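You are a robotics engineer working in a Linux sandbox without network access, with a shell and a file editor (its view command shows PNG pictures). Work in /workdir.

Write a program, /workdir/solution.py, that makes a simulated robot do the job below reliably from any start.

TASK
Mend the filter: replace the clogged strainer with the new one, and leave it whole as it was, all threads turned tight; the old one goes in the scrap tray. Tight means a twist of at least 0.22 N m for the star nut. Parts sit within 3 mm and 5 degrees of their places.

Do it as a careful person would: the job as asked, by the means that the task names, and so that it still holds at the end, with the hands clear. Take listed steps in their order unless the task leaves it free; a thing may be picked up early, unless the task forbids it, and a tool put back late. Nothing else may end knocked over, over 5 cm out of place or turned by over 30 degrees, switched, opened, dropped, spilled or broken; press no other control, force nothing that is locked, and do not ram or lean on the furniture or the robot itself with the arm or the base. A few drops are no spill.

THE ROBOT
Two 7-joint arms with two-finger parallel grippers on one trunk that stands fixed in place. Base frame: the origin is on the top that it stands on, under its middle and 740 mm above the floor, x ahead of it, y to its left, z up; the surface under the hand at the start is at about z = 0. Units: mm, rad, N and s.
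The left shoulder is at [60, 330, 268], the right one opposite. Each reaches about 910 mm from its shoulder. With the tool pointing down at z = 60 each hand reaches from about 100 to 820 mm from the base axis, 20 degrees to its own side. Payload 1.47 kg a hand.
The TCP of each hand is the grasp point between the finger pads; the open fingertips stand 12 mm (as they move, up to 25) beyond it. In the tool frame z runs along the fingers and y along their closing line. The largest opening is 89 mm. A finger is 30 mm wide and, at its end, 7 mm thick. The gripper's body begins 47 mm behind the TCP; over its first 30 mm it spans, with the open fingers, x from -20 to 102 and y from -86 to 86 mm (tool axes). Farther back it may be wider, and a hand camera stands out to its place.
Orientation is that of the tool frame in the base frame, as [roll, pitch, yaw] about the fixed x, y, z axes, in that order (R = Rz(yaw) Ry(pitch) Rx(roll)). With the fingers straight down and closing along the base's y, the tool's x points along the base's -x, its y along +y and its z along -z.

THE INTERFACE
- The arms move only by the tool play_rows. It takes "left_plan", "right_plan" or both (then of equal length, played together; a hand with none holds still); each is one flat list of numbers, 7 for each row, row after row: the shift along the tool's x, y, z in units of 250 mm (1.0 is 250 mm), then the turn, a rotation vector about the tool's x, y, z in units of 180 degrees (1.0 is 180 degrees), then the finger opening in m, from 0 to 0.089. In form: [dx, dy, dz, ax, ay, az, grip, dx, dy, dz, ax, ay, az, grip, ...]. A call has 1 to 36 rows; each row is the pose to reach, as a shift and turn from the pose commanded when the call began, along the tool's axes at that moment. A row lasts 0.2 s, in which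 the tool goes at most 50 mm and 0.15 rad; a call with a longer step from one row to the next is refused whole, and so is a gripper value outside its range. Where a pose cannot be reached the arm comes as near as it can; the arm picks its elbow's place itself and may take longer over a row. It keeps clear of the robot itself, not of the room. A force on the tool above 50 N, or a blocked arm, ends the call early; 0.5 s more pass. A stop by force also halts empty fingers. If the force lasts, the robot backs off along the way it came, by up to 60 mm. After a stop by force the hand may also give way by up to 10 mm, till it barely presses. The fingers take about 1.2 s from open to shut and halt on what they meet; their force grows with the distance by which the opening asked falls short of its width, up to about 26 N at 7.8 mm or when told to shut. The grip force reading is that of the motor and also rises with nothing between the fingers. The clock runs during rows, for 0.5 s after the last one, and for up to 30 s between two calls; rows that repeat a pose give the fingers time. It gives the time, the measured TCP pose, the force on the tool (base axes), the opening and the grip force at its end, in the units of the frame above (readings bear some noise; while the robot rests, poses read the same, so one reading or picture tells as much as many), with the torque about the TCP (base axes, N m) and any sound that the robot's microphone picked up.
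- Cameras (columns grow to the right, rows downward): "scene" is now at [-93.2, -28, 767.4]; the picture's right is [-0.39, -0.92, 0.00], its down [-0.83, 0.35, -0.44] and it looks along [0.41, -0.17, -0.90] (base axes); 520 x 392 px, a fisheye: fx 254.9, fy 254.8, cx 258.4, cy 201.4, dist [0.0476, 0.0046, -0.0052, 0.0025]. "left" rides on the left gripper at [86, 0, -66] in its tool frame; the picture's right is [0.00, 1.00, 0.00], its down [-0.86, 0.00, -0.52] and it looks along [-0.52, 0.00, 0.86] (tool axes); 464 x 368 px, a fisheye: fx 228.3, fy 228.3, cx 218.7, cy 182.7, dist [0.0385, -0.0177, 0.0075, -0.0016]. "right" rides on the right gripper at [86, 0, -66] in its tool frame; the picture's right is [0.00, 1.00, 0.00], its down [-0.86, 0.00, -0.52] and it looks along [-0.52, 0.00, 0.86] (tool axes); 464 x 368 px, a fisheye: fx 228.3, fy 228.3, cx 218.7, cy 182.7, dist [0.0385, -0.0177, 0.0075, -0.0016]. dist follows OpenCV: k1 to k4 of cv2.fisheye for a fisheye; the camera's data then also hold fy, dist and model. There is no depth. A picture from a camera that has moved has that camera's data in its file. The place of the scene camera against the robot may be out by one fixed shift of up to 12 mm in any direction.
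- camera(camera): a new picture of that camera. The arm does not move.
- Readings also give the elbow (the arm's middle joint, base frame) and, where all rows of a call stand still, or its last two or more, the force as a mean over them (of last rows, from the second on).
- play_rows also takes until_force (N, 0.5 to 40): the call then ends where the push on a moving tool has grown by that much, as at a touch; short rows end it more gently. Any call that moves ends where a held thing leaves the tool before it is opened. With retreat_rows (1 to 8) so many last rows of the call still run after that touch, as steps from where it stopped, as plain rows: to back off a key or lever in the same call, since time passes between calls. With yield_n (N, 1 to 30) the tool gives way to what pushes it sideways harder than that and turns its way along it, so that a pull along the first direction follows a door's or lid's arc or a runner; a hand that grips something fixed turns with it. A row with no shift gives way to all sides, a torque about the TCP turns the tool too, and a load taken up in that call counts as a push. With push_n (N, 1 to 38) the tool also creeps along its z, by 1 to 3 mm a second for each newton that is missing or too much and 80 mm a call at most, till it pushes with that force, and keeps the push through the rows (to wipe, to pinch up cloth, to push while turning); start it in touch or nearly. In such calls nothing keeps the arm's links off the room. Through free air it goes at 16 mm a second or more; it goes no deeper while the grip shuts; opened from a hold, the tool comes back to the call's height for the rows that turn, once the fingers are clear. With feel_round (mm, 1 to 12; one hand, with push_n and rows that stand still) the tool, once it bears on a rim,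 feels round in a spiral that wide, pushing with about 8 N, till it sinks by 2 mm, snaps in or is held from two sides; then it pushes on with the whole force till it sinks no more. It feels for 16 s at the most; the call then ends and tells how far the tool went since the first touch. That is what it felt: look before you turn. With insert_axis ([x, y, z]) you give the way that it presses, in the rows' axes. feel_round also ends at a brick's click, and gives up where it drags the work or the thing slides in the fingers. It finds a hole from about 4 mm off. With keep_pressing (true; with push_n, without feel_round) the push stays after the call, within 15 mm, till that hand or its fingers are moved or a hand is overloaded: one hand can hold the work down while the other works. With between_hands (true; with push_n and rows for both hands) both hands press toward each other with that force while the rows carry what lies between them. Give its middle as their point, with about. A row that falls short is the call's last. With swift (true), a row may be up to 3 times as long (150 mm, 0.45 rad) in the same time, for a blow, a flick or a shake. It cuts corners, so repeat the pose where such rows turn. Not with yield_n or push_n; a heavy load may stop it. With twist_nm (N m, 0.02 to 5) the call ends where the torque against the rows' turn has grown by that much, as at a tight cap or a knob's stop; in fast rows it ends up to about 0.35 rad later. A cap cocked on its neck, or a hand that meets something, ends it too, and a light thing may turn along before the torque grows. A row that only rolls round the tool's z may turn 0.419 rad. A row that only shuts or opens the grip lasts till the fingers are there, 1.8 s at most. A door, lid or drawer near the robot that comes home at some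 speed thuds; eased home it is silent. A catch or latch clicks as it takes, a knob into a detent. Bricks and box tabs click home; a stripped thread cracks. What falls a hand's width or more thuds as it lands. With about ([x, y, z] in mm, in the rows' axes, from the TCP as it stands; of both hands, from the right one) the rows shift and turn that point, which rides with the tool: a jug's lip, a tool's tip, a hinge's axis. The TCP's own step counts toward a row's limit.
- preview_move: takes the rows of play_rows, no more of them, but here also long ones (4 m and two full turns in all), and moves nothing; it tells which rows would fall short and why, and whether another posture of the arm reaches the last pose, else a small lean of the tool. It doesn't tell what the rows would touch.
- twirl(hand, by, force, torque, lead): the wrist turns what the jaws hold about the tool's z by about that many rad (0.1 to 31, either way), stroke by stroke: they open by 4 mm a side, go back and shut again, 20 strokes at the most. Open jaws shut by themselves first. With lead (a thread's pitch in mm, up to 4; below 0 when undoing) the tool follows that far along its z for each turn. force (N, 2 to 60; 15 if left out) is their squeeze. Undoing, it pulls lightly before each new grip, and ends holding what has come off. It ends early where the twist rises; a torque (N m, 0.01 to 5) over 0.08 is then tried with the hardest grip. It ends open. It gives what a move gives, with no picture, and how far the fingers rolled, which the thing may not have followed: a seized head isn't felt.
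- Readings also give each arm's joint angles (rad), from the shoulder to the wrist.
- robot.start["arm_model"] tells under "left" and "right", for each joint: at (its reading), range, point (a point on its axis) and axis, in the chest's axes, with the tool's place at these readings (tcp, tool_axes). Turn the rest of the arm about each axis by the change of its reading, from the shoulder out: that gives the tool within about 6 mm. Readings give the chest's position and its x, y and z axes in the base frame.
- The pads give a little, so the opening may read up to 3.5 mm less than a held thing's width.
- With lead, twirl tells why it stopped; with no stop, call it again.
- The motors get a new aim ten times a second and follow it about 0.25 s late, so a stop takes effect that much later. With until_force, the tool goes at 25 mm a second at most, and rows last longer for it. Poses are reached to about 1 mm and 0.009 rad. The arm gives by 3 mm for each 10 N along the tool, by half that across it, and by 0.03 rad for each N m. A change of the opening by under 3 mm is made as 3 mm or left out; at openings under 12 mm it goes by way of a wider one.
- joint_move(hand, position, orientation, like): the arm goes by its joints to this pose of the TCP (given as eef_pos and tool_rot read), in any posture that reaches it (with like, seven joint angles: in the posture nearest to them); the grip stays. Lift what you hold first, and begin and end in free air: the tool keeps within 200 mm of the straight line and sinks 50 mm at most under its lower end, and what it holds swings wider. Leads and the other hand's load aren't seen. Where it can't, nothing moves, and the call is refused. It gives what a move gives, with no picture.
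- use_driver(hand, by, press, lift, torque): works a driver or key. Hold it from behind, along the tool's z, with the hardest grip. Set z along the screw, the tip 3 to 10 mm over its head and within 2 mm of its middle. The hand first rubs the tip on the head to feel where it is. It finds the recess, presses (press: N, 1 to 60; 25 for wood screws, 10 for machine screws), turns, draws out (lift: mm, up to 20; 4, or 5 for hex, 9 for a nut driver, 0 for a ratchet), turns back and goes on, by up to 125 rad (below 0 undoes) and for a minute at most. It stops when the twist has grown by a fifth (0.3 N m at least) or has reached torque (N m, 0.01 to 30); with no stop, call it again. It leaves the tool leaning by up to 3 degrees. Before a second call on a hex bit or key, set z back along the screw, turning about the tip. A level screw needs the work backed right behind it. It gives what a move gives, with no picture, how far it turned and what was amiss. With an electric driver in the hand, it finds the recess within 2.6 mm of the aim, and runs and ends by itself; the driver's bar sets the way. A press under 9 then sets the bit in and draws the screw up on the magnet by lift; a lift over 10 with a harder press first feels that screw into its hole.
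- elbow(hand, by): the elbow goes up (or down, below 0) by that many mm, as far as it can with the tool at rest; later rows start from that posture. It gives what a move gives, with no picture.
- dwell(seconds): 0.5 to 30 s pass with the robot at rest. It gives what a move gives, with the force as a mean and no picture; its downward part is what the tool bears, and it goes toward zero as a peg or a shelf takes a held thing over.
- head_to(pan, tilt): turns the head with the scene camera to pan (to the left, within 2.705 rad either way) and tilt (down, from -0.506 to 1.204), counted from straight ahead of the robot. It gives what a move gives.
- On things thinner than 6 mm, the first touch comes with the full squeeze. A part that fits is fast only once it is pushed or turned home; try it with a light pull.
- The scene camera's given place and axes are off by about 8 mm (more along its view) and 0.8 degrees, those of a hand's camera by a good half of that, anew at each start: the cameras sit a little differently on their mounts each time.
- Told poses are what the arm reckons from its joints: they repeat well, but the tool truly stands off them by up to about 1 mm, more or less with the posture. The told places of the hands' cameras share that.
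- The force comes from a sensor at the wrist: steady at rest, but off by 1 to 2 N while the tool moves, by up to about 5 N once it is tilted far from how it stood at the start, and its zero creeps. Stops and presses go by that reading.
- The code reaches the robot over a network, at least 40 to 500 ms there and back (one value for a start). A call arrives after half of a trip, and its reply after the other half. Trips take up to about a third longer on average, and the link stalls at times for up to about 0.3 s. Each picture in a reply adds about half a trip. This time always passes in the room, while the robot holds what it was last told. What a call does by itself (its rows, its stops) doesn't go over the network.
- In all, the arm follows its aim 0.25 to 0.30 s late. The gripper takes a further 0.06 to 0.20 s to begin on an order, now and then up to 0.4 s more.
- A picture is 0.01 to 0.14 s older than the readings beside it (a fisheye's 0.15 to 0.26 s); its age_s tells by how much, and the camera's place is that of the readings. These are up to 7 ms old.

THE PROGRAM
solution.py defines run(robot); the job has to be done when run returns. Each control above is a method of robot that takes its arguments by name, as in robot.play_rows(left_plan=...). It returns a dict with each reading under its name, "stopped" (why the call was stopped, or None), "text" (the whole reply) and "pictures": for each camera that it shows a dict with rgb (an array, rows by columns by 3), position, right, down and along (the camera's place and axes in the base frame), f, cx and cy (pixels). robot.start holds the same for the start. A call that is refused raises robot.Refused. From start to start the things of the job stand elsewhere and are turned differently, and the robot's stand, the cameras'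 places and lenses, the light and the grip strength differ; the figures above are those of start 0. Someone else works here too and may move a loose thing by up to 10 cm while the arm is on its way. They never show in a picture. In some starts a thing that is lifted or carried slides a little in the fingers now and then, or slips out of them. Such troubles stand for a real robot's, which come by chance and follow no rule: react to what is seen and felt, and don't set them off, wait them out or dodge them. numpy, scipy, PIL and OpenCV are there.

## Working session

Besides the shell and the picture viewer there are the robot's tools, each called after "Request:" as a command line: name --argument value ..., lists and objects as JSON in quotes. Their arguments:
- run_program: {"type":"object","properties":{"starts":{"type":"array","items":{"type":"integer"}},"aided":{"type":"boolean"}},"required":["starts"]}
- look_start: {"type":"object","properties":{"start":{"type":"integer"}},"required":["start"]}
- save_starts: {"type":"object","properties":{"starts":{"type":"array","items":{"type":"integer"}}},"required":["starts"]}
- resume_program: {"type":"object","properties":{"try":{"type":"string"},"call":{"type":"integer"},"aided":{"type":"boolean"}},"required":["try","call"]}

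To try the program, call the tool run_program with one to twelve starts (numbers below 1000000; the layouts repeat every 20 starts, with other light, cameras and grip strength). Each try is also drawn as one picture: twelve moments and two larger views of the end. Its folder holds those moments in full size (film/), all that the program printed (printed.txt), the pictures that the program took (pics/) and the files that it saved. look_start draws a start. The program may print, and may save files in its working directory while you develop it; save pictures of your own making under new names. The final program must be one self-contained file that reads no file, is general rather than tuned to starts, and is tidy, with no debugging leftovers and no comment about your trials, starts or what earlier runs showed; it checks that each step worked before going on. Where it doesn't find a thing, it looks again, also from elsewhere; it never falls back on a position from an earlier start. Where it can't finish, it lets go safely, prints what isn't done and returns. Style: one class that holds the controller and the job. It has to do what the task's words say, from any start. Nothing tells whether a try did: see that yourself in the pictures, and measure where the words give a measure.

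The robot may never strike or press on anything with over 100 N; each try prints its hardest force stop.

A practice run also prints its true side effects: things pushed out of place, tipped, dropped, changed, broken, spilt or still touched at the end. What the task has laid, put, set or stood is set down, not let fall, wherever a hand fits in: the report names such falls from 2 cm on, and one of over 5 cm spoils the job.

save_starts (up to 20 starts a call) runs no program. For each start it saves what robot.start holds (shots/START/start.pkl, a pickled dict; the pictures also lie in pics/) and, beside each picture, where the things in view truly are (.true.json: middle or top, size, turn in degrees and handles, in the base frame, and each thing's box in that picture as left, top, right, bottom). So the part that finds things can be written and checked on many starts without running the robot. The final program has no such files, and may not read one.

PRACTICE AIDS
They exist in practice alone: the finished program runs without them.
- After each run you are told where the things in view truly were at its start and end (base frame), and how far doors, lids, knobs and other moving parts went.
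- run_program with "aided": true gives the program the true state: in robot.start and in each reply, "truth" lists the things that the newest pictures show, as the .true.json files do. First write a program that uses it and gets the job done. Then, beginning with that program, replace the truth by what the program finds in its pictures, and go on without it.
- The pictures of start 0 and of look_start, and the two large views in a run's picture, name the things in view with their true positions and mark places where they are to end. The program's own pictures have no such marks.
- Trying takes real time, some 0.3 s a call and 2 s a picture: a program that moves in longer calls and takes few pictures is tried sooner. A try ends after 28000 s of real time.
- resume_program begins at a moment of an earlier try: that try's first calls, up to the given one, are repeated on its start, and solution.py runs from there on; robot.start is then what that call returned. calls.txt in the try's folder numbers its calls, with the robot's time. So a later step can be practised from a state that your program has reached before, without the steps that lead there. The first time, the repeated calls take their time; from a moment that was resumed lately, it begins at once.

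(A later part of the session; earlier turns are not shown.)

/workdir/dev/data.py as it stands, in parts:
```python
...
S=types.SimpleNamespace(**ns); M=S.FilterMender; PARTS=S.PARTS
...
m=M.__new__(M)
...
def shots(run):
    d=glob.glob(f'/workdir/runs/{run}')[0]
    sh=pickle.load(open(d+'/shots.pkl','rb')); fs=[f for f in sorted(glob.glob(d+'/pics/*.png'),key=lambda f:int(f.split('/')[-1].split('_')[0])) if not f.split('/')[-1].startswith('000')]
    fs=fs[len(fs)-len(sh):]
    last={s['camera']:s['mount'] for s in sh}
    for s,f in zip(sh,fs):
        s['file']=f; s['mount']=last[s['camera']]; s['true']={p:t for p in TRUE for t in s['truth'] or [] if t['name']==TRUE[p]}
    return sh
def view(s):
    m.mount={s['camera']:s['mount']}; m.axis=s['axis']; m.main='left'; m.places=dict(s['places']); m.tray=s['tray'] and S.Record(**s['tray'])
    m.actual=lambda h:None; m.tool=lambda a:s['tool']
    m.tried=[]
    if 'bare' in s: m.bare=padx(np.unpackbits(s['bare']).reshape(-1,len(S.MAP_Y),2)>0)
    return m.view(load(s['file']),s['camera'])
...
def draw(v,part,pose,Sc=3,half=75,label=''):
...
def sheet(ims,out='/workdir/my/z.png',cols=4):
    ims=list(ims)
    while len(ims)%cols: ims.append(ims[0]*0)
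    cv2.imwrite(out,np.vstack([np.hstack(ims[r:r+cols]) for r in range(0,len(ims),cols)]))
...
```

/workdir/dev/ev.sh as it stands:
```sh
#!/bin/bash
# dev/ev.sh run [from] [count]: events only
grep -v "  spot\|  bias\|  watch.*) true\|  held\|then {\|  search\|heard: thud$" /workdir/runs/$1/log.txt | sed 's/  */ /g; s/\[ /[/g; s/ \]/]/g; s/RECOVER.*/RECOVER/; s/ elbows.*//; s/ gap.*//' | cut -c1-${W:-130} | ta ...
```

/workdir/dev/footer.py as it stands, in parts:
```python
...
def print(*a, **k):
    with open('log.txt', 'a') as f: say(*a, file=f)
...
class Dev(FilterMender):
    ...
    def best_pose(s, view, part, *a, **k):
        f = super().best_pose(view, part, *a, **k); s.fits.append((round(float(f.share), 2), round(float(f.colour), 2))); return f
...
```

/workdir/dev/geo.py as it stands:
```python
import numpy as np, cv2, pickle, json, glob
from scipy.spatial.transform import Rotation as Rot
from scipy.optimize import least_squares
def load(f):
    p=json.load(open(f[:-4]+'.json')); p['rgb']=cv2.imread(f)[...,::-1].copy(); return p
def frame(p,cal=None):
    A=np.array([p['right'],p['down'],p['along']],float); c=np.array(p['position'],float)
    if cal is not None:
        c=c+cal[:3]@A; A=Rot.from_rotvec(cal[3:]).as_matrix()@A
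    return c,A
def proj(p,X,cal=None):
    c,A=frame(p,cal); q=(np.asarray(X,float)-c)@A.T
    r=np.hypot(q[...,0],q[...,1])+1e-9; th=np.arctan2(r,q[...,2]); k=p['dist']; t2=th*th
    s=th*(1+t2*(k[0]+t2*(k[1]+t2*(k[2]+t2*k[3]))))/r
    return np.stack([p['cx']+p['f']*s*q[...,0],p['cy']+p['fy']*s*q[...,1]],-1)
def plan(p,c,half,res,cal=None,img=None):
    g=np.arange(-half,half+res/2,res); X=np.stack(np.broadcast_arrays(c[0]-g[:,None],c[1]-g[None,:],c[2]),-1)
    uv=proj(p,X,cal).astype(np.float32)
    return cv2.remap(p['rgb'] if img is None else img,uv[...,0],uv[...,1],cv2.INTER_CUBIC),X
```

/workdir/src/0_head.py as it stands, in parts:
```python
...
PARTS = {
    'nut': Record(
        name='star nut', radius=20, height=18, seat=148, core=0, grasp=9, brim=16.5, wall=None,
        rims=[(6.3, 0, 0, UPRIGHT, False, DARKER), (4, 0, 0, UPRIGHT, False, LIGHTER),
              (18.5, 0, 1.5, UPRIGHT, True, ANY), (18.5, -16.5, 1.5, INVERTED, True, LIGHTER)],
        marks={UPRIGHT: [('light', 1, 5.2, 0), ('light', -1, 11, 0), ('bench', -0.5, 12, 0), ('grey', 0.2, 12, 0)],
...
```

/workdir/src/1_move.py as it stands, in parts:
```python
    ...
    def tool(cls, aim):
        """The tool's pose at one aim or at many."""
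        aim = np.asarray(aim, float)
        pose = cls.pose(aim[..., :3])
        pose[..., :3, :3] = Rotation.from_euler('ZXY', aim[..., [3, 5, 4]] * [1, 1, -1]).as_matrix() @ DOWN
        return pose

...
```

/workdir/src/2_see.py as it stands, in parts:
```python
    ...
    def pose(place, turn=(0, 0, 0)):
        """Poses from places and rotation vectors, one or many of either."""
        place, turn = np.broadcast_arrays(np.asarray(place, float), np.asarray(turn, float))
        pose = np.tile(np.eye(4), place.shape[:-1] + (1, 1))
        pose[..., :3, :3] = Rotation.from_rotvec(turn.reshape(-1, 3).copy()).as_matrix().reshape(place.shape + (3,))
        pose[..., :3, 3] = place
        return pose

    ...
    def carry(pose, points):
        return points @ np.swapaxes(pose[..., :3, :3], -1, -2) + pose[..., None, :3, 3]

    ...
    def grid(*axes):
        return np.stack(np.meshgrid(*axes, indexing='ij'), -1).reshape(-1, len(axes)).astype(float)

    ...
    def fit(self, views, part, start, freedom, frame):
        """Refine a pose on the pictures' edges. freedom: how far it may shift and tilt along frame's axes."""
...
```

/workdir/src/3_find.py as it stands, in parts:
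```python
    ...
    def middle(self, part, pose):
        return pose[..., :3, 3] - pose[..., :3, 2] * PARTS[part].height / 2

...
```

View /workdir/runs/040_start139/film.png

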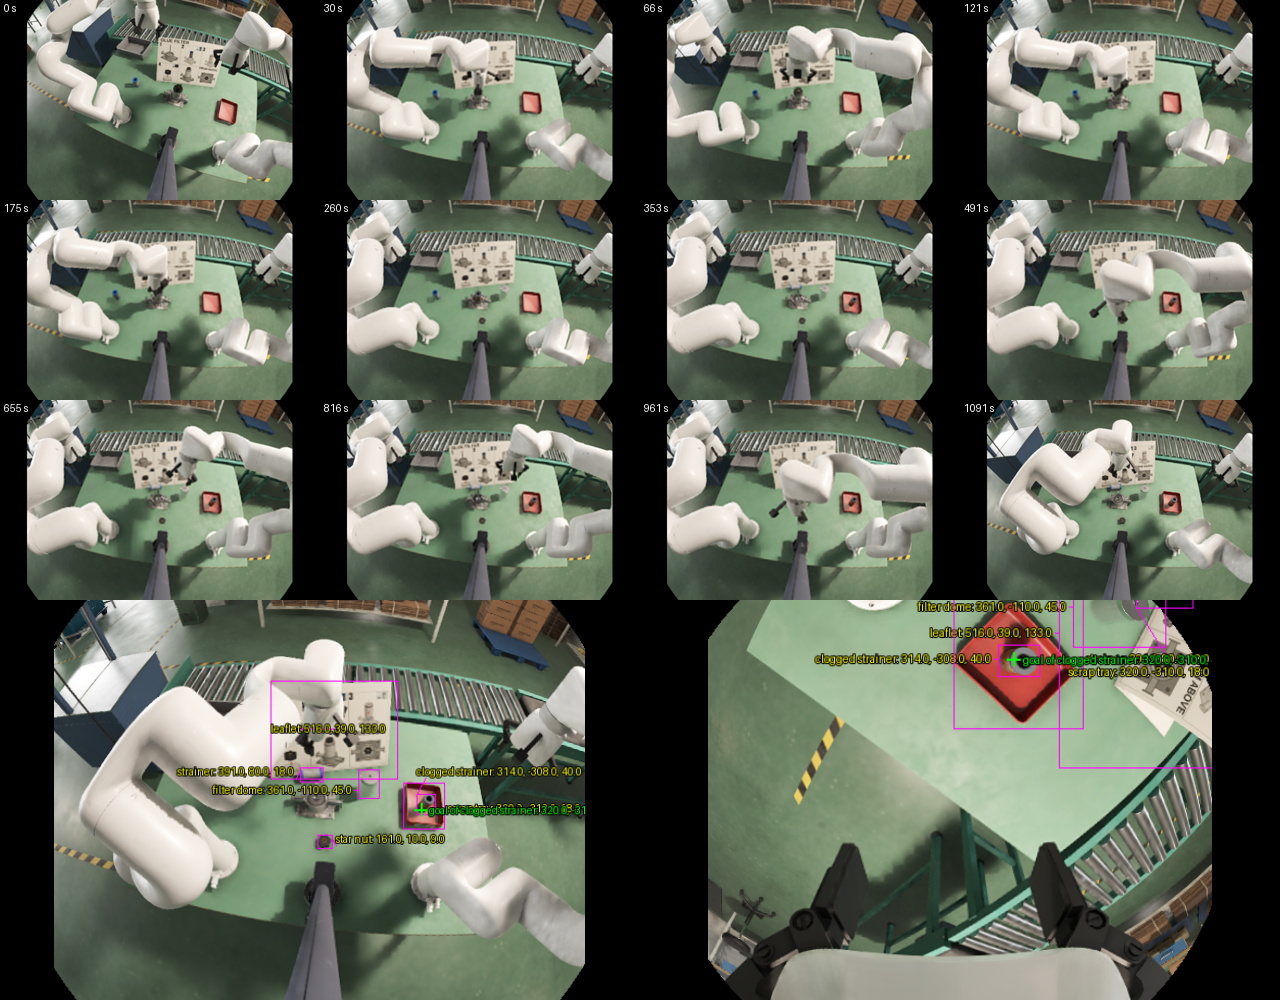

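```bash
cd /workdir && W=170 dev/ev.sh 040_start144 16 90; echo; W=170 dev/ev.sh 040_start132 8 30; grep -n "watch dome" runs/040_start132/log.txt | cut -c1-140
```

```text
#156 t=319 choose right [290.04 48.42 112. 0. 0. -0.]
#170 t=343 hold old [-0.62 -0.97 0.31] [-0.11 -0.04] mid [290.52 49.13 75.7] true None
#172 t=350 choose right [322.8 -307.2 82.31 -1.36 0. 0.]
#186 t=372 STEP transfer new filter
#196 t=372 choose right [150.72 223.73 71.94 0. 0. 0.]
#219 t=418 FOUND new [84. 202. 36.] 0.0 0.7 1.0 true None
#263 t=429 choose right [82.42 199.23 71.56 1.05 0.27 -0.]
Trying again: the right hand was stopped: out of reach.
#264 t=450 RECOVER
#281 t=482 FOUND new [83.5 202.2 36.] 0.0 0.7 1.0 true None
#290 t=503 FOUND dome [356.4 -109.1 45.] 0.0 0.69 0.92 true None
#298 t=521 FOUND nut [159.7 11.4 9.] 0.0 0.89 0.42 true None
#344 t=530 choose right [81.9 199.45 71.54 -2.09 -0.27 -0.]
#358 t=575 hold new [3.33 0.35 1.97] [15.1 0.03] mid [84.87 200.97 35.78] true None
#370 t=577 choose None None
#371 t=577 choose right [143.73 109.66 79.02 0. -0.27 0.]
#383 t=606 choose left [140.22 109.66 72. 0. 0. 0.]
#396 t=628 hold new [-0.35 -1.24 -0.13] [0.12 -0.3] mid [140.75 107.58 35.73] true None
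#398 t=630 choose left [289.69 49.48 220.87 0. -0. 0.]
#410 t=656 STEP transfer dome filter
#411 t=656 choose left [356.38 -109.06 82.02 0. 0. -0.]
#425 t=681 hold dome [-0.28 -0.78 -7.62] [-0.01 -0.22] mid [356.27 -111.95 45.13] true None
#427 t=684 choose left [289.68 48.63 231.38 0. 0. 0.]
#555 t=984 choose left [334.35 -109.78 95.05 0. 0.08 0.]
#567 t=1001 choose left [335.82 -111.63 81.99 0. 0. 0.]
#580 t=1023 hold dome [-0.07 -0.91 -8.12] [0.2 -0.12] mid [336.18 -112.57 45.12] true None
#582 t=1026 choose left [289.87 48.83 230.88 0. -0. 0.]
#709 t=1321 choose left [354.67 -105.58 112.45 0. -0.68 0.]
#721 t=1338 choose left [338.86 -107.57 82.04 0. 0. -0.]
#734 t=1360 hold dome [0.12 -0.84 -7.66] [-0.02 0.07] mid [339.57 -108.34 45.06] true None
#736 t=1363 choose left [290.08 48.91 231.34 0. 0. 0.]
#785 t=1476 STEP transfer nut filter
#786 t=1476 choose left [159.72 11.44 27.02 0. 0. -0.]
#800 t=1499 hold nut [0.57 -0.75 8.91] [-0.12 -0.09] mid [159.64 9.03 9.1] true None
#802 t=1502 choose left [289.65 48.8 175.91 1.57 0. 0.]
#813 t=1522 thread False True None
#817 t=1527 STEP tighten
 #839 t=1619.7 stopped: stopped in row 5 (left hand): the torque grew by the amount asked; the commanded pose is now the measured one | 
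#845 t=1629 wring 0.437 5 None None 28.3
The filter is mended.
#851 t=1642 END {'nut': None, 'dome': None, 'new': None, 'old': None}

#92 t=114 hold nut [0.46 0.63 9.16] [0.17 -0.32] mid [289.41 50.78 139.04] true None
#112 t=200 unscrewed None
#114 t=201 choose left [159.66 9.24 33.16 -1.05 -0. 0.]
#126 t=222 STEP transfer dome bench
#127 t=222 choose left [289.89 50.9 122. 0. 0. -0.]
#140 t=241 hold dome [0.13 0.66 -7.91] [-0.06 -0.05] mid [289.52 51.08 85.01] true None
#142 t=247 choose left [380.14 -90.7 88.09 0. 0. 0.]
#153 t=260 STEP scrap
#155 t=266 choose right [289.89 50.9 112. 0. 0. -0.]
#168 t=283 hold old [-0.76 0.54 -0.75] [-0.03 -0.09] mid [291.04 51.54 76.05] true None
#170 t=289 choose right [322.1 -303.35 81.25 -0.3 0. 0.]
#184 t=307 STEP transfer new filter
#185 t=307 choose left [337.82 140.62 72.01 2.62 0. -0.]
#198 t=326 hold new [0.09 -0.33 -0.39] [0.09 0.09] mid [338.46 142.04 35.79] true None
#200 t=328 choose left [289.98 51.29 220.61 0. -0. 0.]
#212 t=352 STEP transfer dome filter
#213 t=352 choose left [380.85 -89.85 81.93 0. 0. 0.]
#231 t=383 FOUND dome [437.6 -53.8 45.1] 0.1 0.8 0.88 true None
#233 t=390 choose left [437.6 -53.81 82.05 0. 0. -0.]
#246 t=409 hold dome [-0.03 0.76 -7.49] [0.18 -0.13] mid [437.85 -52.07 45.09] true None
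#248 t=411 choose left [289.45 49.97 231.51 0. -0. 0.]
#362 t=589 choose left [331.81 -89.3 71.87 0. 0.26 0.]
#383 t=625 FOUND dome [379.7 -70.7 27.2] 89.3 0.81 0.92 true None
#385 t=632 choose left [382.65 -70.41 39.2 3.24 0. 0.]
#399 t=654 hold dome [-47.59 -0.58 11.33] [-57.29 -0.13] mid [379.85 -71.47 27.66] true None
#400 t=656 HAND OVER
 #406 LOW ELBOW right [91.9, -626.1, 274.9] [350.1, -85.3, 344.8]
#415 t=691 handed dome [-0.31 0.12 -4.66] [-0.12 -0.35] mid [351.17 -85.59 304.36] true None
#418 t=699 choose right [289.44 50.64 234.34 0. 0. 0.]
#430 t=721 STEP transfer nut filter
22:#130 t=227   watch dome l [289.44  50.32  85.02] 0.0 (0.82, 0.92) true None
23:#133 t=232   watch dome l [289.45  50.48  84.98] 0.1 (0.8, 0.94) true None
24:#136 t=237   watch dome l [289.5   50.82  85.02] 0.1 (0.7, 0.77) true None
29:#153 t=260   watch dome l [380.84 -89.82  44.93] 0.0 (0.86, 0.97) true None
53:#217 t=357   watch dome l [380.59 -89.86  44.91] 0.0 (0.82, 1.0) true None
54:#220 t=362   watch dome l None (0.15, 0.07) true None
60:#236 t=395   watch dome l [437.75 -53.47  45.02] 0.0 (0.81, 0.9) true None
61:#239 t=400   watch dome l [437.98 -53.1   44.99] 0.1 (0.9, 0.87) true None
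62:#242 t=405   watch dome l [437.94 -53.03  45.09] 0.1 (0.87, 0.8) true None
96:#373 t=604   watch dome l None (0.23, 0.43) true None
102:#389 t=640   watch dome l [379.45 -70.57  27.13] 89.1 (0.73, 1.0) true None
103:#392 t=644   watch dome l [379.45 -70.71  27.36] 89.2 (0.75, 0.96) true None
104:#395 t=649   watch dome l [379.99 -70.71  27.72] 89.4 (0.69, 0.99) true None
114:#430 t=721   watch dome r [290.18  50.75  84.96] 0.0 (0.77, 0.9) true None
```

```bash
cd /workdir && awk '/^#242 /,/^#383 /' runs/040_start132/log.txt | cut -c1-190 | sed 's/  */ /g; s/true None//' | head -22;  awk '/^#411 /,/^#555 /' runs/040_start144/log.txt | cut -c1-190 | sed 's/  */ /g; s/true None//' | head -18; awk '/^#567 /,/^#709 /' runs/040_start144/log.txt | cut -c1-190 | sed 's/  */ /g; s/true None//' | head -16;  awk '/^#721 /,/^#785 /' runs/040_start144/log.txt | cut -c1-190 | sed 's/  */ /g; s/true None//' | head -22
```

```text
#242 t=405 watch dome l [437.94 -53.03 45.09] 0.1 (0.87, 0.8) 
#246 t=409 hold dome [-0.03 0.76 -7.49] [ 0.18 -0.13] mid [437.85 -52.07 45.09]  gap 55.9 27.5 F [ 0.31 -0.07 -0.02] [(0.9, 0.8), (0.54, 0.25), (0.92, 0.8)]
#246 t=409 bias [0.02 0.07 0. 0.27 0.08 0. ]
#248 t=411 choose left [289.45 49.97 231.51 0. -0. 0. ] elbows [91.9, 139.2, 494.1] [-39.1, -584.2, 388.9]
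#251 t=416 held dome [8.98 0.55 8.12] [16.75 0.27] mid [293.98 50.75 186.95]  gap 55.7 26.9 F [ 1. -0.23 -1.26] [(0.32, 0.68), (0.59, 0.82)]
#256 t=426 held dome [ 2.98 0.98 14.09] [38.11 0.49] mid [312.42 50.5 140.63]  gap 55.2 26.3 F [ 1.19 0.18 -0.84] [(0.44, 0.79), (0.58, 0.79)]
#259 t=432 held dome [ 2. 1.03 15.45] [41.37 0.66] mid [315.76 51.29 200.52]  gap 55.2 26.7 F [ 0.03 0.04 -1.56] [(0.72, 0.81)]
#264 t=440 held dome [ 2. 1.03 15.45] [41.37 0.66] mid [289.03 50.62 157.3 ]  gap 55.7 25.4 F [-0.06 0.09 -1.76] [(0.72, -0.17), (0.43, 0.45)]
#267 t=445 held dome [15. 1.02 6.49] [55.9 0.72] mid [267.1 50.75 221.04]  gap 55.7 25.9 F [ 0.24 0.32 -1.72] [(0.76, -0.09), (0.49, 0.54)]
#272 t=452 held dome [-0.97 1.05 19.29] [37.64 0.87] mid [299.7 51.47 149.22]  gap 54.7 23.9 F [ 0.19 0.05 -1.34] [(0.49, 0.49), (0.51, 0.5)]
#275 t=457 held dome [-0.95 1.55 17.95] [33.89 1.06] mid [296.73 51.93 197.67]  gap 54.7 23.8 F [ 0.26 -0.04 -1.74] [(0.58, 0.75), (0.58, 0.75)]
#280 t=467 held dome [ 8.04 0.79 14.78] [28.46 1.35] mid [279.56 51.4 148.7 ]  gap 54.1 23.0 F [ 2.46 -0.05 -0.43] [(0.51, 0.8), (0.54, 0.87)]
#283 t=472 held dome [ 0.05 0.67 16.69] [21.35 1.53] mid [277.47 51.17 194.48]  gap 54.1 24.0 F [ 0.02 -0.05 -1.94] [(0.54, 0.85), (0.57, 0.89)]
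#288 t=481 held dome [-0.94 0.61 19.31] [49.94 1.67] mid [316.63 50.96 144.34]  gap 54.1 23.4 F [ 1.84 0.2 -0.4 ] [(0.58, 0.79), (0.6, 0.83)]
#291 t=487 held dome [ 0.07 1.19 18.87] [50.86 1.79] mid [316.45 51.66 200.94]  gap 54.1 23.3 F [ 0.11 -0.02 -1.76] [(0.62, 0.78)]
#296 t=495 held dome [ 3.1 0.66 19.61] [55.22 1.86] mid [285.7 49.05 167.63]  gap 54.1 23.3 F [-0.62 0.36 -0.15] [(0.69, 0.16), (0.27, 0.99)]
#299 t=499 held dome [ 4.08 0.5 19.39] [55.35 1.9 ] mid [284.82 49.56 199.8 ]  gap 54.1 22.6 F [ 0.4 0.31 -1.7 ] [(0.75, 0.18), (0.31, 0.62)]
#304 t=507 held dome [ 5.04 0.24 19.12] [55.4 1.98] mid [290.98 51.03 167.74]  gap 54.1 23.0 F [0.01 0.04 0.22] [(0.67, 0.27), (0.38, 0.81)]
#307 t=511 held dome [ 2.1 0.62 20.59] [55.1 2.04] mid [293.86 51.3 197.5 ]  gap 54.1 23.2 F [ 0.13 0.17 -1.7 ] [(0.75, 0.29), (0.36, 0.76)]
#312 t=518 held dome [ 2.12 0.84 20.79] [55.17 2.08] mid [290.73 52.28 165.95]  gap 54.1 23.1 F [-0.43 0.22 0.28] [(0.79, 0.19), (0.39, 0.82)]
#315 t=522 held dome [ 2.12 0.84 20.79] [55.17 2.08] mid [290.89 52.95 199.35]  gap 54.1 22.7 F [ 0.23 0.39 -1.71] [(0.63, 0.2), (0.39, 0.81)]
#320 t=529 held dome [ 3.11 0.99 20.02] [55.55 2.1 ] mid [288.2 53.13 167.11]  gap 54.1 23.5 F [ 0.17 0. -0.85] [(0.74, 0.2), (0.39, 0.99)]
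#411 t=656 choose left [ 356.38 -109.06 82.02 0. 0. -0. ] elbows [73.0, 374.9, 561.9] [8.0, -611.1, 351.7]
#415 t=664 watch dome l [ 356.07 -110.54 45.01] 0.0 (0.72, 0.93) 
#418 t=670 watch dome l [ 356.07 -110.54 45. ] 0.0 (0.74, 0.76) 
#421 t=676 watch dome l [ 356.32 -110.71 45.05] 0.0 (0.69, 0.8) 
#425 t=681 hold dome [-0.28 -0.78 -7.62] [-0.01 -0.22] mid [ 356.27 -111.95 45.13]  gap 56.0 27.4 F [ 0.13 -0.42 0.42] [(0.7, 0.77), (0.5, 0.23), (0.67, 0.77)]
#425 t=681 bias [-0.93 0.01 0.78 -0.37 -0.18 0. ]
#427 t=684 choose left [289.68 48.63 231.38 0. 0. 0. ] elbows [114.9, 185.0, 522.1] [8.0, -611.1, 351.7]
#430 t=690 held dome [-2.16 -0.79 -5.87] [ 0.89 -0.42] mid [292.2 47.9 197.98]  gap 56.0 27.4 F [ 0.21 -0.44 -1.51] [(0.67, 0.78)]
#436 t=703 held dome [-0.15 -1.25 -7.89] [-0.39 -0.42] mid [287.17 47.15 104. ]  gap 56.0 27.3 F [ 1.27 0.03 -0.15] [(0.75, 0.84)]
#439 t=711 held dome [-2.08 -1.25 -4.56] [ 0.89 -0.91] mid [289.39 48.02 195.74]  gap 55.6 26.6 F [ 0.1 -0.24 -1.39] [(0.65, 0.79)]
#445 t=724 held dome [-0.95 -1.17 -6.37] [-2.32 -0.68] mid [286.74 48.33 103.03]  gap 55.6 27.3 F [ 1.51 -0.24 -0.52] [(0.74, 0.83)]
#448 t=731 held dome [-0.91 -0.75 -5.49] [-1.17 -0.54] mid [287.12 48.76 198.4 ]  gap 54.8 25.2 F [ 0.05 -0.32 -1.59] [(0.72, 0.81)]
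#454 t=746 held dome [-1.78 -1.05 -4.38] [-0.57 -0.84] mid [292.51 48.44 88.82]  gap 54.8 24.8 F [ 0.23 -0.4 -0.85] [(0.76, 0.83)]
#457 t=754 held dome [-2.72 -1.03 -3.95] [ 0.81 -0.84] mid [294.53 48.24 199.83]  gap 54.8 24.9 F [-0.05 -0.36 -1.17] [(0.75, 0.8)]
#463 t=767 held dome [-1.59 -1.01 -5.38] [-3.01 -0.32] mid [286.45 49.16 103.16]  gap 54.8 24.6 F [ 2.53 -1.16 0.54] [(0.75, 0.85)]
#466 t=774 held dome [-2.44 -0.82 -4.29] [-1.46 -0.43] mid [287.4 50.13 198.5 ]  gap 54.8 24.3 F [ 0.32 -0.18 -0.96] [(0.72, 0.8)]
#472 t=788 held dome [-0.36 -0.99 -5.77] [-3.71 -0.5 ] mid [285.34 48.45 104.41]  gap 54.8 24.3 F [ 0.48 -0.48 -0.35] [(0.71, 0.84)]
#475 t=795 held dome [-3.29 -1.36 -3.51] [-0.33 -0.76] mid [290.01 48.08 197.51]  gap 54.8 24.9 F [ 0.14 -0.47 -1.02] [(0.73, 0.78)]
#567 t=1001 choose left [ 335.82 -111.63 81.99 0. 0. 0. ] elbows [120.9, 223.9, 538.8] [9.0, -610.9, 351.9]
#570 t=1006 watch dome l [ 335.51 -111.7 44.98] 0.0 (0.75, 0.94) 
#573 t=1012 watch dome l [ 335.78 -111.47 45.03] 0.0 (0.77, 0.85) 
#576 t=1017 watch dome l [ 335.92 -111.43 45.16] 0.0 (0.71, 0.85) 
#580 t=1023 hold dome [-0.07 -0.91 -8.12] [ 0.2 -0.12] mid [ 336.18 -112.57 45.12]  gap 54.0 27.6 F [ 0.22 -0.67 0.11] [(0.7, 0.84), (0.43, 0.24), (0.72, 0.84)]
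#580 t=1023 bias [ 0.01 0.03 0.01 0.24 -0.17 0. ]
#582 t=1026 choose left [289.87 48.83 230.88 0. -0. 0. ] elbows [137.0, 209.0, 529.2] [9.0, -610.9, 351.9]
#585 t=1031 held dome [9.95 0.08 9.4 ] [13.22 0.06] mid [290.62 48.45 183.11]  gap 54.8 27.7 F [ 0.48 -0.72 -0.99] [(0.31, 0.72), (0.45, 0.8)]
#590 t=1039 held dome [ 1.89 -1.2 21.3 ] [35.51 0.26] mid [314.27 46.76 165.27]  gap 54.4 28.3 F [ 1.26 -0.33 -0.04] [(0.51, 0.72), (0.89, 0.74)]
#593 t=1044 held dome [-0.04 -0.91 22.95] [36.66 0.49] mid [316.21 46.86 198.24]  gap 54.4 27.8 F [ 0.44 -0.46 -1.47] [(0.73, 0.74)]
#599 t=1060 held dome [ 1.03 -0.81 22.11] [36.31 0.71] mid [289.01 48.15 89.79]  gap 54.4 28.1 F [0.45 0.46 0.29] [(0.75, 0.86)]
#602 t=1068 held dome [ 1.07 -0.97 22.21] [37.92 0.92] mid [290.08 48.03 199.86]  gap 54.4 27.8 F [-0.21 0.33 -1.08] [(0.78, 0.92)]
#608 t=1082 held dome [ 1.12 -0.76 22.07] [37.43 1.15] mid [289.36 47.92 89.99]  gap 54.4 27.5 F [-0.33 0.06 0.55] [(0.81, 0.87)]
#611 t=1090 held dome [ 1.17 -0.88 22.27] [37.65 1.33] mid [290.04 48.1 199.54]  gap 54.4 27.8 F [-0.23 0.28 -1.28] [(0.76, 0.92)]
#617 t=1104 held dome [ 1.22 -0.76 22.11] [36.11 1.53] mid [287.55 47.72 93.67]  gap 54.4 28.1 F [-0.21 -3.58 -1.84] [(0.68, 0.87)]
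#620 t=1112 held dome [ 1.28 -1.13 21.98] [36.74 1.71] mid [289.14 49.01 200.09]  gap 54.4 27.7 F [ 0.08 0.13 -1.43] [(0.77, 0.92)]
#721 t=1338 choose left [ 338.86 -107.57 82.04 0. 0. -0. ] elbows [237.1, 192.9, 463.9] [9.0, -610.9, 351.9]
#724 t=1343 watch dome l [ 339.54 -107.81 45.04] 0.0 (0.71, 0.95) 
#727 t=1348 watch dome l [ 339.47 -107.6 45.03] 0.0 (0.69, 0.85) 
#730 t=1354 watch dome l [ 339.42 -107.86 45.07] 0.0 (0.7, 0.82) 
#734 t=1360 hold dome [ 0.12 -0.84 -7.66] [-0.02 0.07] mid [ 339.57 -108.34 45.06]  gap 54.8 27.5 F [ 0.42 -0.66 0.34] [(0.72, 0.77), (0.47, 0.22), (0.74, 0.77)]
#734 t=1360 bias [ 0. 0.03 0.02 0.17 -0.13 -0. ]
#736 t=1363 choose left [290.08 48.91 231.34 0. 0. 0. ] elbows [150.0, 218.0, 529.0] [9.0, -610.9, 351.9]
#739 t=1368 held dome [ 1.06 -1.18 -8.75] [-1.19 0.24] mid [287.98 47.09 201.45]  gap 54.8 27.8 F [ 0.25 -0.22 -1.57] [(0.69, 0.79)]
#745 t=1381 held dome [-0.83 -1.11 -7.53] [-0.02 0.32] mid [292.62 47.67 102.05]  gap 54.8 27.0 F [-0.08 -0.61 -1.5 ] [(0.65, 0.8)]
#748 t=1388 held dome [ 1.11 -0.99 -8.94] [-1.03 0.19] mid [289.57 48.29 201.51]  gap 54.8 28.2 F [ 0.01 -0.31 -1.5 ] [(0.68, 0.77)]
#754 t=1403 held dome [-0.76 -0.83 -7.24] [-0.19 0.22] mid [292.27 47.67 90.56]  gap 54.8 27.5 F [-0.98 -0.17 -0.68] [(0.7, 0.8)]
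#757 t=1411 held dome [-1.7 -1.2 -5.99] [1.59 0.25] mid [295.09 47.43 197.98]  gap 54.8 27.4 F [ 0.11 -0.25 -1.52] [(0.7, 0.78)]
#763 t=1426 held dome [-1.61 -0.9 -7.21] [-0.18 1.11] mid [289.92 47.32 90.51]  gap 54.8 27.4 F [-0.29 -0.71 -0.08] [(0.7, 0.82)]
#766 t=1434 held dome [-2.52 -1.17 -6.12] [-0.11 1.21] mid [290.13 47.74 198.28]  gap 54.8 27.8 F [ 0.33 -0.52 -1.87] [(0.62, 0.78)]
#772 t=1447 held dome [-0.51 -0.84 -8.2 ] [-1.49 0.47] mid [287.42 49.54 104.21]  gap 54.8 27.3 F [ 1.99 -1.62 0.45] [(0.72, 0.81)]
#775 t=1454 held dome [ 0.44 -0.88 -8.78] [-2.59 0. ] mid [284.67 50.41 200.11]  gap 54.8 27.7 F [ 0.15 -0.39 -1.88] [(0.68, 0.8)]
#781 t=1470 held dome [-1.48 -1.33 -7.66] [-2.55 0.01] mid [290.79 47.32 85.13]  gap 54.8 27.2 F [ 0.11 -0.51 -0.47] [(0.65, 0.82)]
#785 t=1476 watch dome l [290.02 47.89 84.96] 0.0 (0.76, 0.76) 
```

```bash
cd /workdir && cat dev/data.py
```

```text
import sys,glob,pickle,json,numpy as np,cv2,importlib.util,types
sys.path.insert(0,'/workdir/dev')
from geo import load
ns={}
exec(''.join(open(f).read() for f in sorted(glob.glob('/workdir/src/[0-9]_*.py'))),ns)
S=types.SimpleNamespace(**ns); M=S.FilterMender; PARTS=S.PARTS
np.set_printoptions(precision=2,suppress=True,linewidth=200)
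TRUE={'nut':'star nut','dome':'filter dome','new':'strainer','old':'clogged strainer'}
m=M.__new__(M)
def padx(a): return np.concatenate([a]+[a[-1:]]*(len(S.MAP_X)-len(a)))
def shots(run):
    d=glob.glob(f'/workdir/runs/{run}')[0]
    sh=pickle.load(open(d+'/shots.pkl','rb')); fs=[f for f in sorted(glob.glob(d+'/pics/*.png'),key=lambda f:int(f.split('/')[-1].split('_')[0])) if not f.split('/')[-1].startswith('000')]
    fs=fs[len(fs)-len(sh):]
    last={s['camera']:s['mount'] for s in sh}
    for s,f in zip(sh,fs):
        s['file']=f; s['mount']=last[s['camera']]; s['true']={p:t for p in TRUE for t in s['truth'] or [] if t['name']==TRUE[p]}
    return sh
def view(s):
    m.mount={s['camera']:s['mount']}; m.axis=s['axis']; m.main='left'; m.places=dict(s['places']); m.tray=s['tray'] and S.Record(**s['tray'])
    m.actual=lambda h:None; m.tool=lambda a:s['tool']
    m.tried=[]
    if 'bare' in s: m.bare=padx(np.unpackbits(s['bare']).reshape(-1,len(S.MAP_Y),2)>0)
    return m.view(load(s['file']),s['camera'])
def fixtures(sh):
    view([s for s in sh if 'bare' in s][0]); m.note_fixtures()
def draw(v,part,pose,Sc=3,half=75,label=''):
    e=m.nearest_edges(v,part,pose,2.5); px,off,w=e.pixels,e.offsets,e.weights
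    c=(px.min(0)+px.max(0))/2; x0,y0=np.clip(c-half,-190,400).astype(int)
    im=cv2.copyMakeBorder(np.ascontiguousarray(v.picture['rgb'][...,::-1]),200,300,200,300,0)[y0+200:y0+200+2*half,x0+200:x0+200+2*half]
    im=cv2.resize((255*(im/255.)**0.75).astype(np.uint8),None,fx=Sc,fy=Sc,interpolation=cv2.INTER_CUBIC)
    for p,o,ww in zip(px,off,w):
        q=((p-[x0,y0]+0.5)*Sc-0.5)*16
        cv2.circle(im,(int(q[0]),int(q[1])),16,(0,255,0) if abs(o)<1 and ww>0.5 else (0,0,255),-1,cv2.LINE_AA,4)
    im=im[::-1,::-1].copy(); cv2.putText(im,label,(3,14),0,0.45,(0,255,255),1); return im
def sheet(ims,out='/workdir/my/z.png',cols=4):
    ims=list(ims)
    while len(ims)%cols: ims.append(ims[0]*0)
    cv2.imwrite(out,np.vstack([np.hstack(ims[r:r+cols]) for r in range(0,len(ims),cols)]))
def crop(v,c,half=75,size=300):
    c=np.clip(m.project(v,np.array(c,float)).astype(int),0,460)
    im=cv2.copyMakeBorder(np.ascontiguousarray(v.picture['rgb'][...,::-1]),200,300,200,300,0)[c[1]+200-half:c[1]+200+half,c[0]+200-half:c[0]+200+half]
    return cv2.resize(im,(size,size),interpolation=cv2.INTER_CUBIC)[::-1,::-1].copy()
def whole(v,size=300):
    return cv2.resize(np.ascontiguousarray(v.picture['rgb'][...,::-1]),(size,size),interpolation=cv2.INTER_AREA)[::-1,::-1].copy()
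```

```bash
cd /workdir && cat > dev/t33.py <<'E'
from data import *
ims=[]
for run,ns in (('040_start132',(246,251,256,259)),('040_start144',(580,585,590,593)),('040_start144',(425,430,436,439))):
    sh=shots(run)
    for i,s in enumerate(sh):
        if s['n'] in ns:
            v=view(s); h=sh[i+1]['held']; p=h['pose'].copy(); b=h['bias']; p[:3,3]-=b[:3]
            ims.append(draw(v,'dome',s['tool']@p,Sc=2,half=95,label=f"{run[-3:]} {s['n']}"))
sheet(ims)
E
cd dev && python3 t33.py
```

```text
(no output)
```

View /workdir/my/z.png

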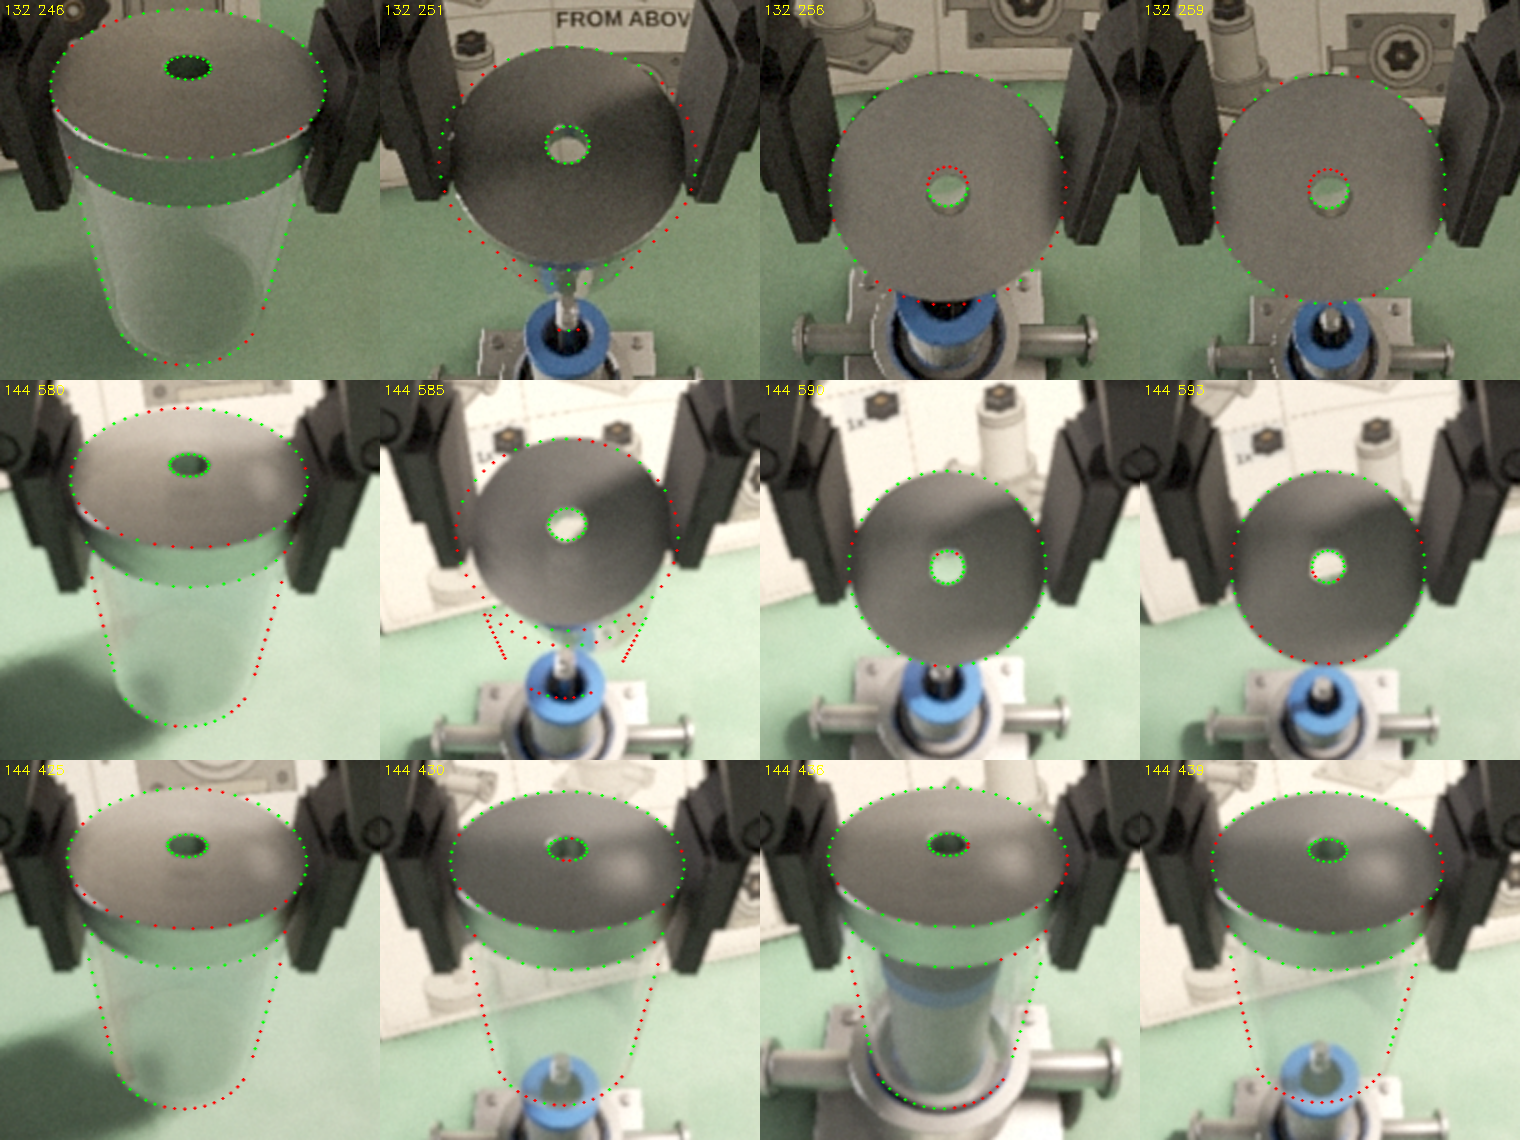

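```bash
cd /workdir && ls runs | sed 's/_start.*//' | uniq -c | tr '\n' ' '; cd dev; cat > t34.py <<'E'
from data import *
import os
for d in sorted(glob.glob('/workdir/runs/0[23]*')):
    if not os.path.exists(d+'/shots.pkl') or d.split('/')[-1]<'024': continue
    try: sh=shots(d.split('/')[-1])
    except Exception as e: continue
    ref=None
    for s in sh:
        h=s['held']
        if not h or s['camera']!=h['hand'] or h['part'] not in s['true']: ref=None; continue
        t=s['true'][h['part']]
        if ref is None:
            ref=h['pose']
            if not hasattr(m,'once'): m.once=1; print(t)
        mid=np.linalg.inv(s['tool'])[:3]@np.append(t['centre'],1)
        dm=mid-m.middle(h['part'],ref)
        if np.abs(dm).max()>2.0 and ref[2,2]<-0.9: print(d.split('/')[-1],s['n'],h['part'],ref[:3,3],'dmid',dm,'tilt',t['tilt'],'tool lean',np.degrees(np.arccos(-s['tool'][2,2])).round(1))
E
python3 t34.py | awk '{k=$1$3; if(c[k]++<3) print}' | cut -c1-170 | head -70
```

```text
      1 002       1 003       1 004       1 005       1 006       1 007       1 008       1 009       1 010       1 011       1 012       1 013       1 014       1 015       2 016       4 017       1 018       1 019       1 020       1 021       1 022       4 023      10 024       1 025       1 026       2 027      10 028       4 029       3 030       1 031       1 032      10 033       1 034      10 035       1 036      12 037       1 038       1 039      12 040 {'name': 'star nut', 'centre': [340.0, -150.0, 33.0], 'size': [40.0, 40.0, 18.0], 'yaw': 172.0, 'tilt': 0, 'foot_top_z': [24.0, 42.0]}
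024_start12 140 dome [ 0.14  0.46 -8.17] dmid [-0.08 -0.7   3.37] tilt 0 tool lean 0.3
024_start12 310 dome [ 0.33  0.48 -8.17] dmid [ 2.21 -1.05  1.54] tilt 6 tool lean 7.4
024_start12 313 dome [ 0.33  0.48 -8.17] dmid [ 2.49 -0.94  1.26] tilt 6 tool lean 7.3
024_start4 176 old [-0.53 -0.13  0.85] dmid [ 2.02 -0.28 -0.05] tilt 0 tool lean 0.0
024_start9 168 old [ 0.06  0.58 -0.19] dmid [ 2.4   0.04 -0.21] tilt 0 tool lean 0.1
024_start9 201 new [-0.05  0.27  0.28] dmid [ 2.71 -0.04 -0.1 ] tilt 0 tool lean 0.5
```

```bash
cd /workdir/dev && cat > t35.py <<'E'
from data import *
import os,sys
from multiprocessing import Pool
def pairs(run):
    sh=shots(run); out=[]
    for i in range(len(sh)-1):
        a,b=sh[i],sh[i+1]
        if a['held'] is None and b['held'] and a['camera']==b['camera']==b['held']['hand'] and b['held']['pose'][2,2]<-0.9:
            out.append((run,a,b))
    return out
def search(v,tool,part,near,across,along,tilt,pivot,free=S.HELD):
    tilts=np.arange(-tilt,tilt+0.01,0.05)
    ch=m.grid(across,[0],along,[0],tilts,[0])
    P=m.pose([0,0,pivot]) if pivot is not None else m.pose(near[:3,3])
    poses=m.pose(ch[:,:3])@P@m.pose(0,ch[:,3:])@np.linalg.inv(P)@near
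    return m.best_pose(v,part,tool@poses,free,tool[:3,:3])
V={'cur':lambda v,t,p,n:search(v,t,p,n,range(-3,4),range(-3,4),0.1,None),
   'xfix':lambda v,t,p,n:search(v,t,p,n,[0],range(-3,10),0.1,None),
   'piv':lambda v,t,p,n:search(v,t,p,n,[0],range(-3,10),0.1,12),
   }
def one(x):
    run,a,b=x; part=b['held']['part']; pose=b['held']['pose']; res={}
    if part=='nut' or part=='old': return None
    for k,f in V.items():
        seen=[]
        for s in (a,b):
            v=view(s); fit=f(v,s['tool'],part,pose); seen.append((np.linalg.inv(s['tool'])@fit.pose,fit))
        ends=np.array([[0,0,0],[0,0,-PARTS[part].height]])
        e0=m.carry(seen[0][0],ends)-m.carry(pose,ends); e1=m.carry(seen[1][0],ends)-m.carry(pose,ends)
        res[k]=(e0,e1,seen[0][1].share,seen[1][1].share)
    return run,b['n'],part,res
if __name__=='__main__':
    runs=[d.split('/')[-1] for d in sorted(glob.glob('/workdir/runs/0[34]*')) if d.split('/')[-1][:3] in('033','035','037','040')]
    xs=sum((pairs(r) for r in runs),[])
    with Pool(4) as p: R=[r for r in p.map(one,xs) if r]
    pickle.dump(R,open('/workdir/my/t35.pkl','wb'))
    for part in('dome','new'):
        for k in V:
            for name,g in(('raw',lambda r:r[1]),('debiased',lambda r:r[1]-r[0])):
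                E=np.array([g(r[3][k]) for r in R if r[2]==part])
                print(part,k,name,len(E),'top x',np.percentile(abs(E[:,0,0]),[50,80,90,95]),'foot x',np.percentile(abs(E[:,1,0]),[50,80,90,95]),'foot y',np.percentile(abs(E[:,1,1]),[50,90]),'z',np.percentile(abs(E[:,0,2]),[50,80,90,95]))
E
nproc; time python3 t35.py
```

```text
2
dome cur raw 82 top x [0.86 0.94 0.96 1.87] foot x [0.71 1.87 2.43 2.82] foot y [0.26 0.68] z [0.62 1.1  2.52 2.83]
dome cur debiased 82 top x [0.83 0.93 1.   1.76] foot x [0.82 1.91 2.35 2.92] foot y [0.36 0.69] z [0.58 1.08 1.9  2.72]
dome xfix raw 82 top x [0.04 0.09 0.11 0.12] foot x [0.23 0.44 0.6  0.81] foot y [0.28 0.78] z [0.2  0.4  2.12 2.81]
dome xfix debiased 82 top x [0.04 0.09 0.1  0.11] foot x [0.24 0.55 0.64 0.76] foot y [0.4  0.82] z [0.21 0.39 2.17 2.73]
dome piv raw 82 top x [0.05 0.09 0.12 0.16] foot x [0.23 0.45 0.6  0.81] foot y [0.28 0.74] z [0.19 0.37 2.19 2.81]
dome piv debiased 82 top x [0.04 0.09 0.11 0.16] foot x [0.23 0.55 0.65 0.76] foot y [0.4  0.75] z [0.21 0.38 2.19 2.73]
new cur raw 43 top x [0.95 1.02 1.9  1.93] foot x [0.39 0.7  1.15 1.68] foot y [0.19 0.77] z [0.9  1.33 1.44 1.53]
new cur debiased 43 top x [0.92 0.96 1.69 1.87] foot x [0.35 0.56 0.71 1.53] foot y [0.26 0.64] z [0.71 1.14 1.32 1.41]
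new xfix raw 43 top x [0.06 0.07 0.07 0.08] foot x [0.21 0.34 0.55 1.  ] foot y [0.18 0.78] z [0.28 0.47 0.62 1.28]
new xfix debiased 43 top x [0.01 0.04 0.05 0.06] foot x [0.14 0.33 0.44 0.89] foot y [0.27 0.56] z [0.24 0.49 0.57 1.45]
new piv raw 43 top x [0.06 0.07 0.08 0.08] foot x [0.21 0.34 0.55 1.  ] foot y [0.18 0.78] z [0.28 0.47 0.62 1.28]
new piv debiased 43 top x [0.02 0.05 0.44 0.65] foot x [0.15 0.34 0.48 0.91] foot y [0.28 0.56] z [0.27 0.5  0.92 1.49]
real	1m27.005s
user	2m37.123s
sys	0m9.084s
```

```bash
cd /workdir/dev && cat > t36.py <<'E'
from data import *
from t35 import search
import time
cases=[('040_start132',251),('040_start132',256),('040_start144',585),('040_start144',590),('037_start128',211),('037_start120',None),('033_start107',None),('035_start114',None)]
ims=[]
for run,n in cases[:5]:
    sh=shots(run); s=[x for x in sh if x['n']==n][0]; v=view(s); h=s['held']; part=h['part']; t=s['tool']
    for name,a in (('xfix',([0],range(-9,10),0.1,None)),('xfixwide',([0],range(-16,31),0.7,None)),('wide',(range(-16,17),range(-16,17),0.7,None)),('wider',(range(-16,17,2),range(-16,31),0.7,None))):
        t0=time.time(); f=search(v,t,part,h['pose'],*a); p=np.linalg.inv(t)@f.pose
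        lab=f"{name} {p[0,3]:.0f} {p[2,3]:.0f} {np.degrees(np.arcsin(p[0,2])):.0f} s{f.share:.2f} c{f.colour:.2f}"
        print(run,n,lab,round(time.time()-t0,2)); ims.append(draw(v,part,f.pose,Sc=2,half=75,label=lab))
sheet(ims)
E
python3 t36.py
```

```text
040_start132 251 xfix -0 -12 -2 s0.33 c0.71 0.13
040_start132 251 xfixwide 0 17 28 s0.57 c0.81 0.26
040_start132 251 wide 9 8 17 s0.59 c0.82 0.85
040_start132 251 wider 4 13 22 s0.65 c0.83 0.67
040_start132 256 xfix 9 8 30 s0.50 c0.76 0.14
040_start132 256 xfixwide 9 12 47 s0.57 c0.76 0.27
040_start132 256 wide 3 14 42 s0.58 c0.79 0.77
040_start132 256 wider 3 14 42 s0.58 c0.79 0.64
040_start144 585 xfix -0 3 4 s0.26 c0.76 0.17
040_start144 585 xfixwide -0 20 26 s0.51 c0.79 0.24
040_start144 585 wide 10 9 13 s0.45 c0.80 0.62
040_start144 585 wider 2 17 24 s0.61 c0.78 0.62
040_start144 590 xfix 10 12 22 s0.43 c0.77 0.13
040_start144 590 xfixwide 10 12 23 s0.46 c0.77 0.24
040_start144 590 wide 2 21 38 s0.89 c0.74 0.77
040_start144 590 wider 2 21 38 s0.89 c0.74 0.63
037_start128 211 xfix -1 1 -0 s0.67 c0.67 0.14
037_start128 211 xfixwide -1 1 -0 s0.67 c0.67 0.31
037_start128 211 wide -1 8 3 s0.50 c0.77 0.55
037_start128 211 wider -1 8 3 s0.50 c0.77 0.47
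```

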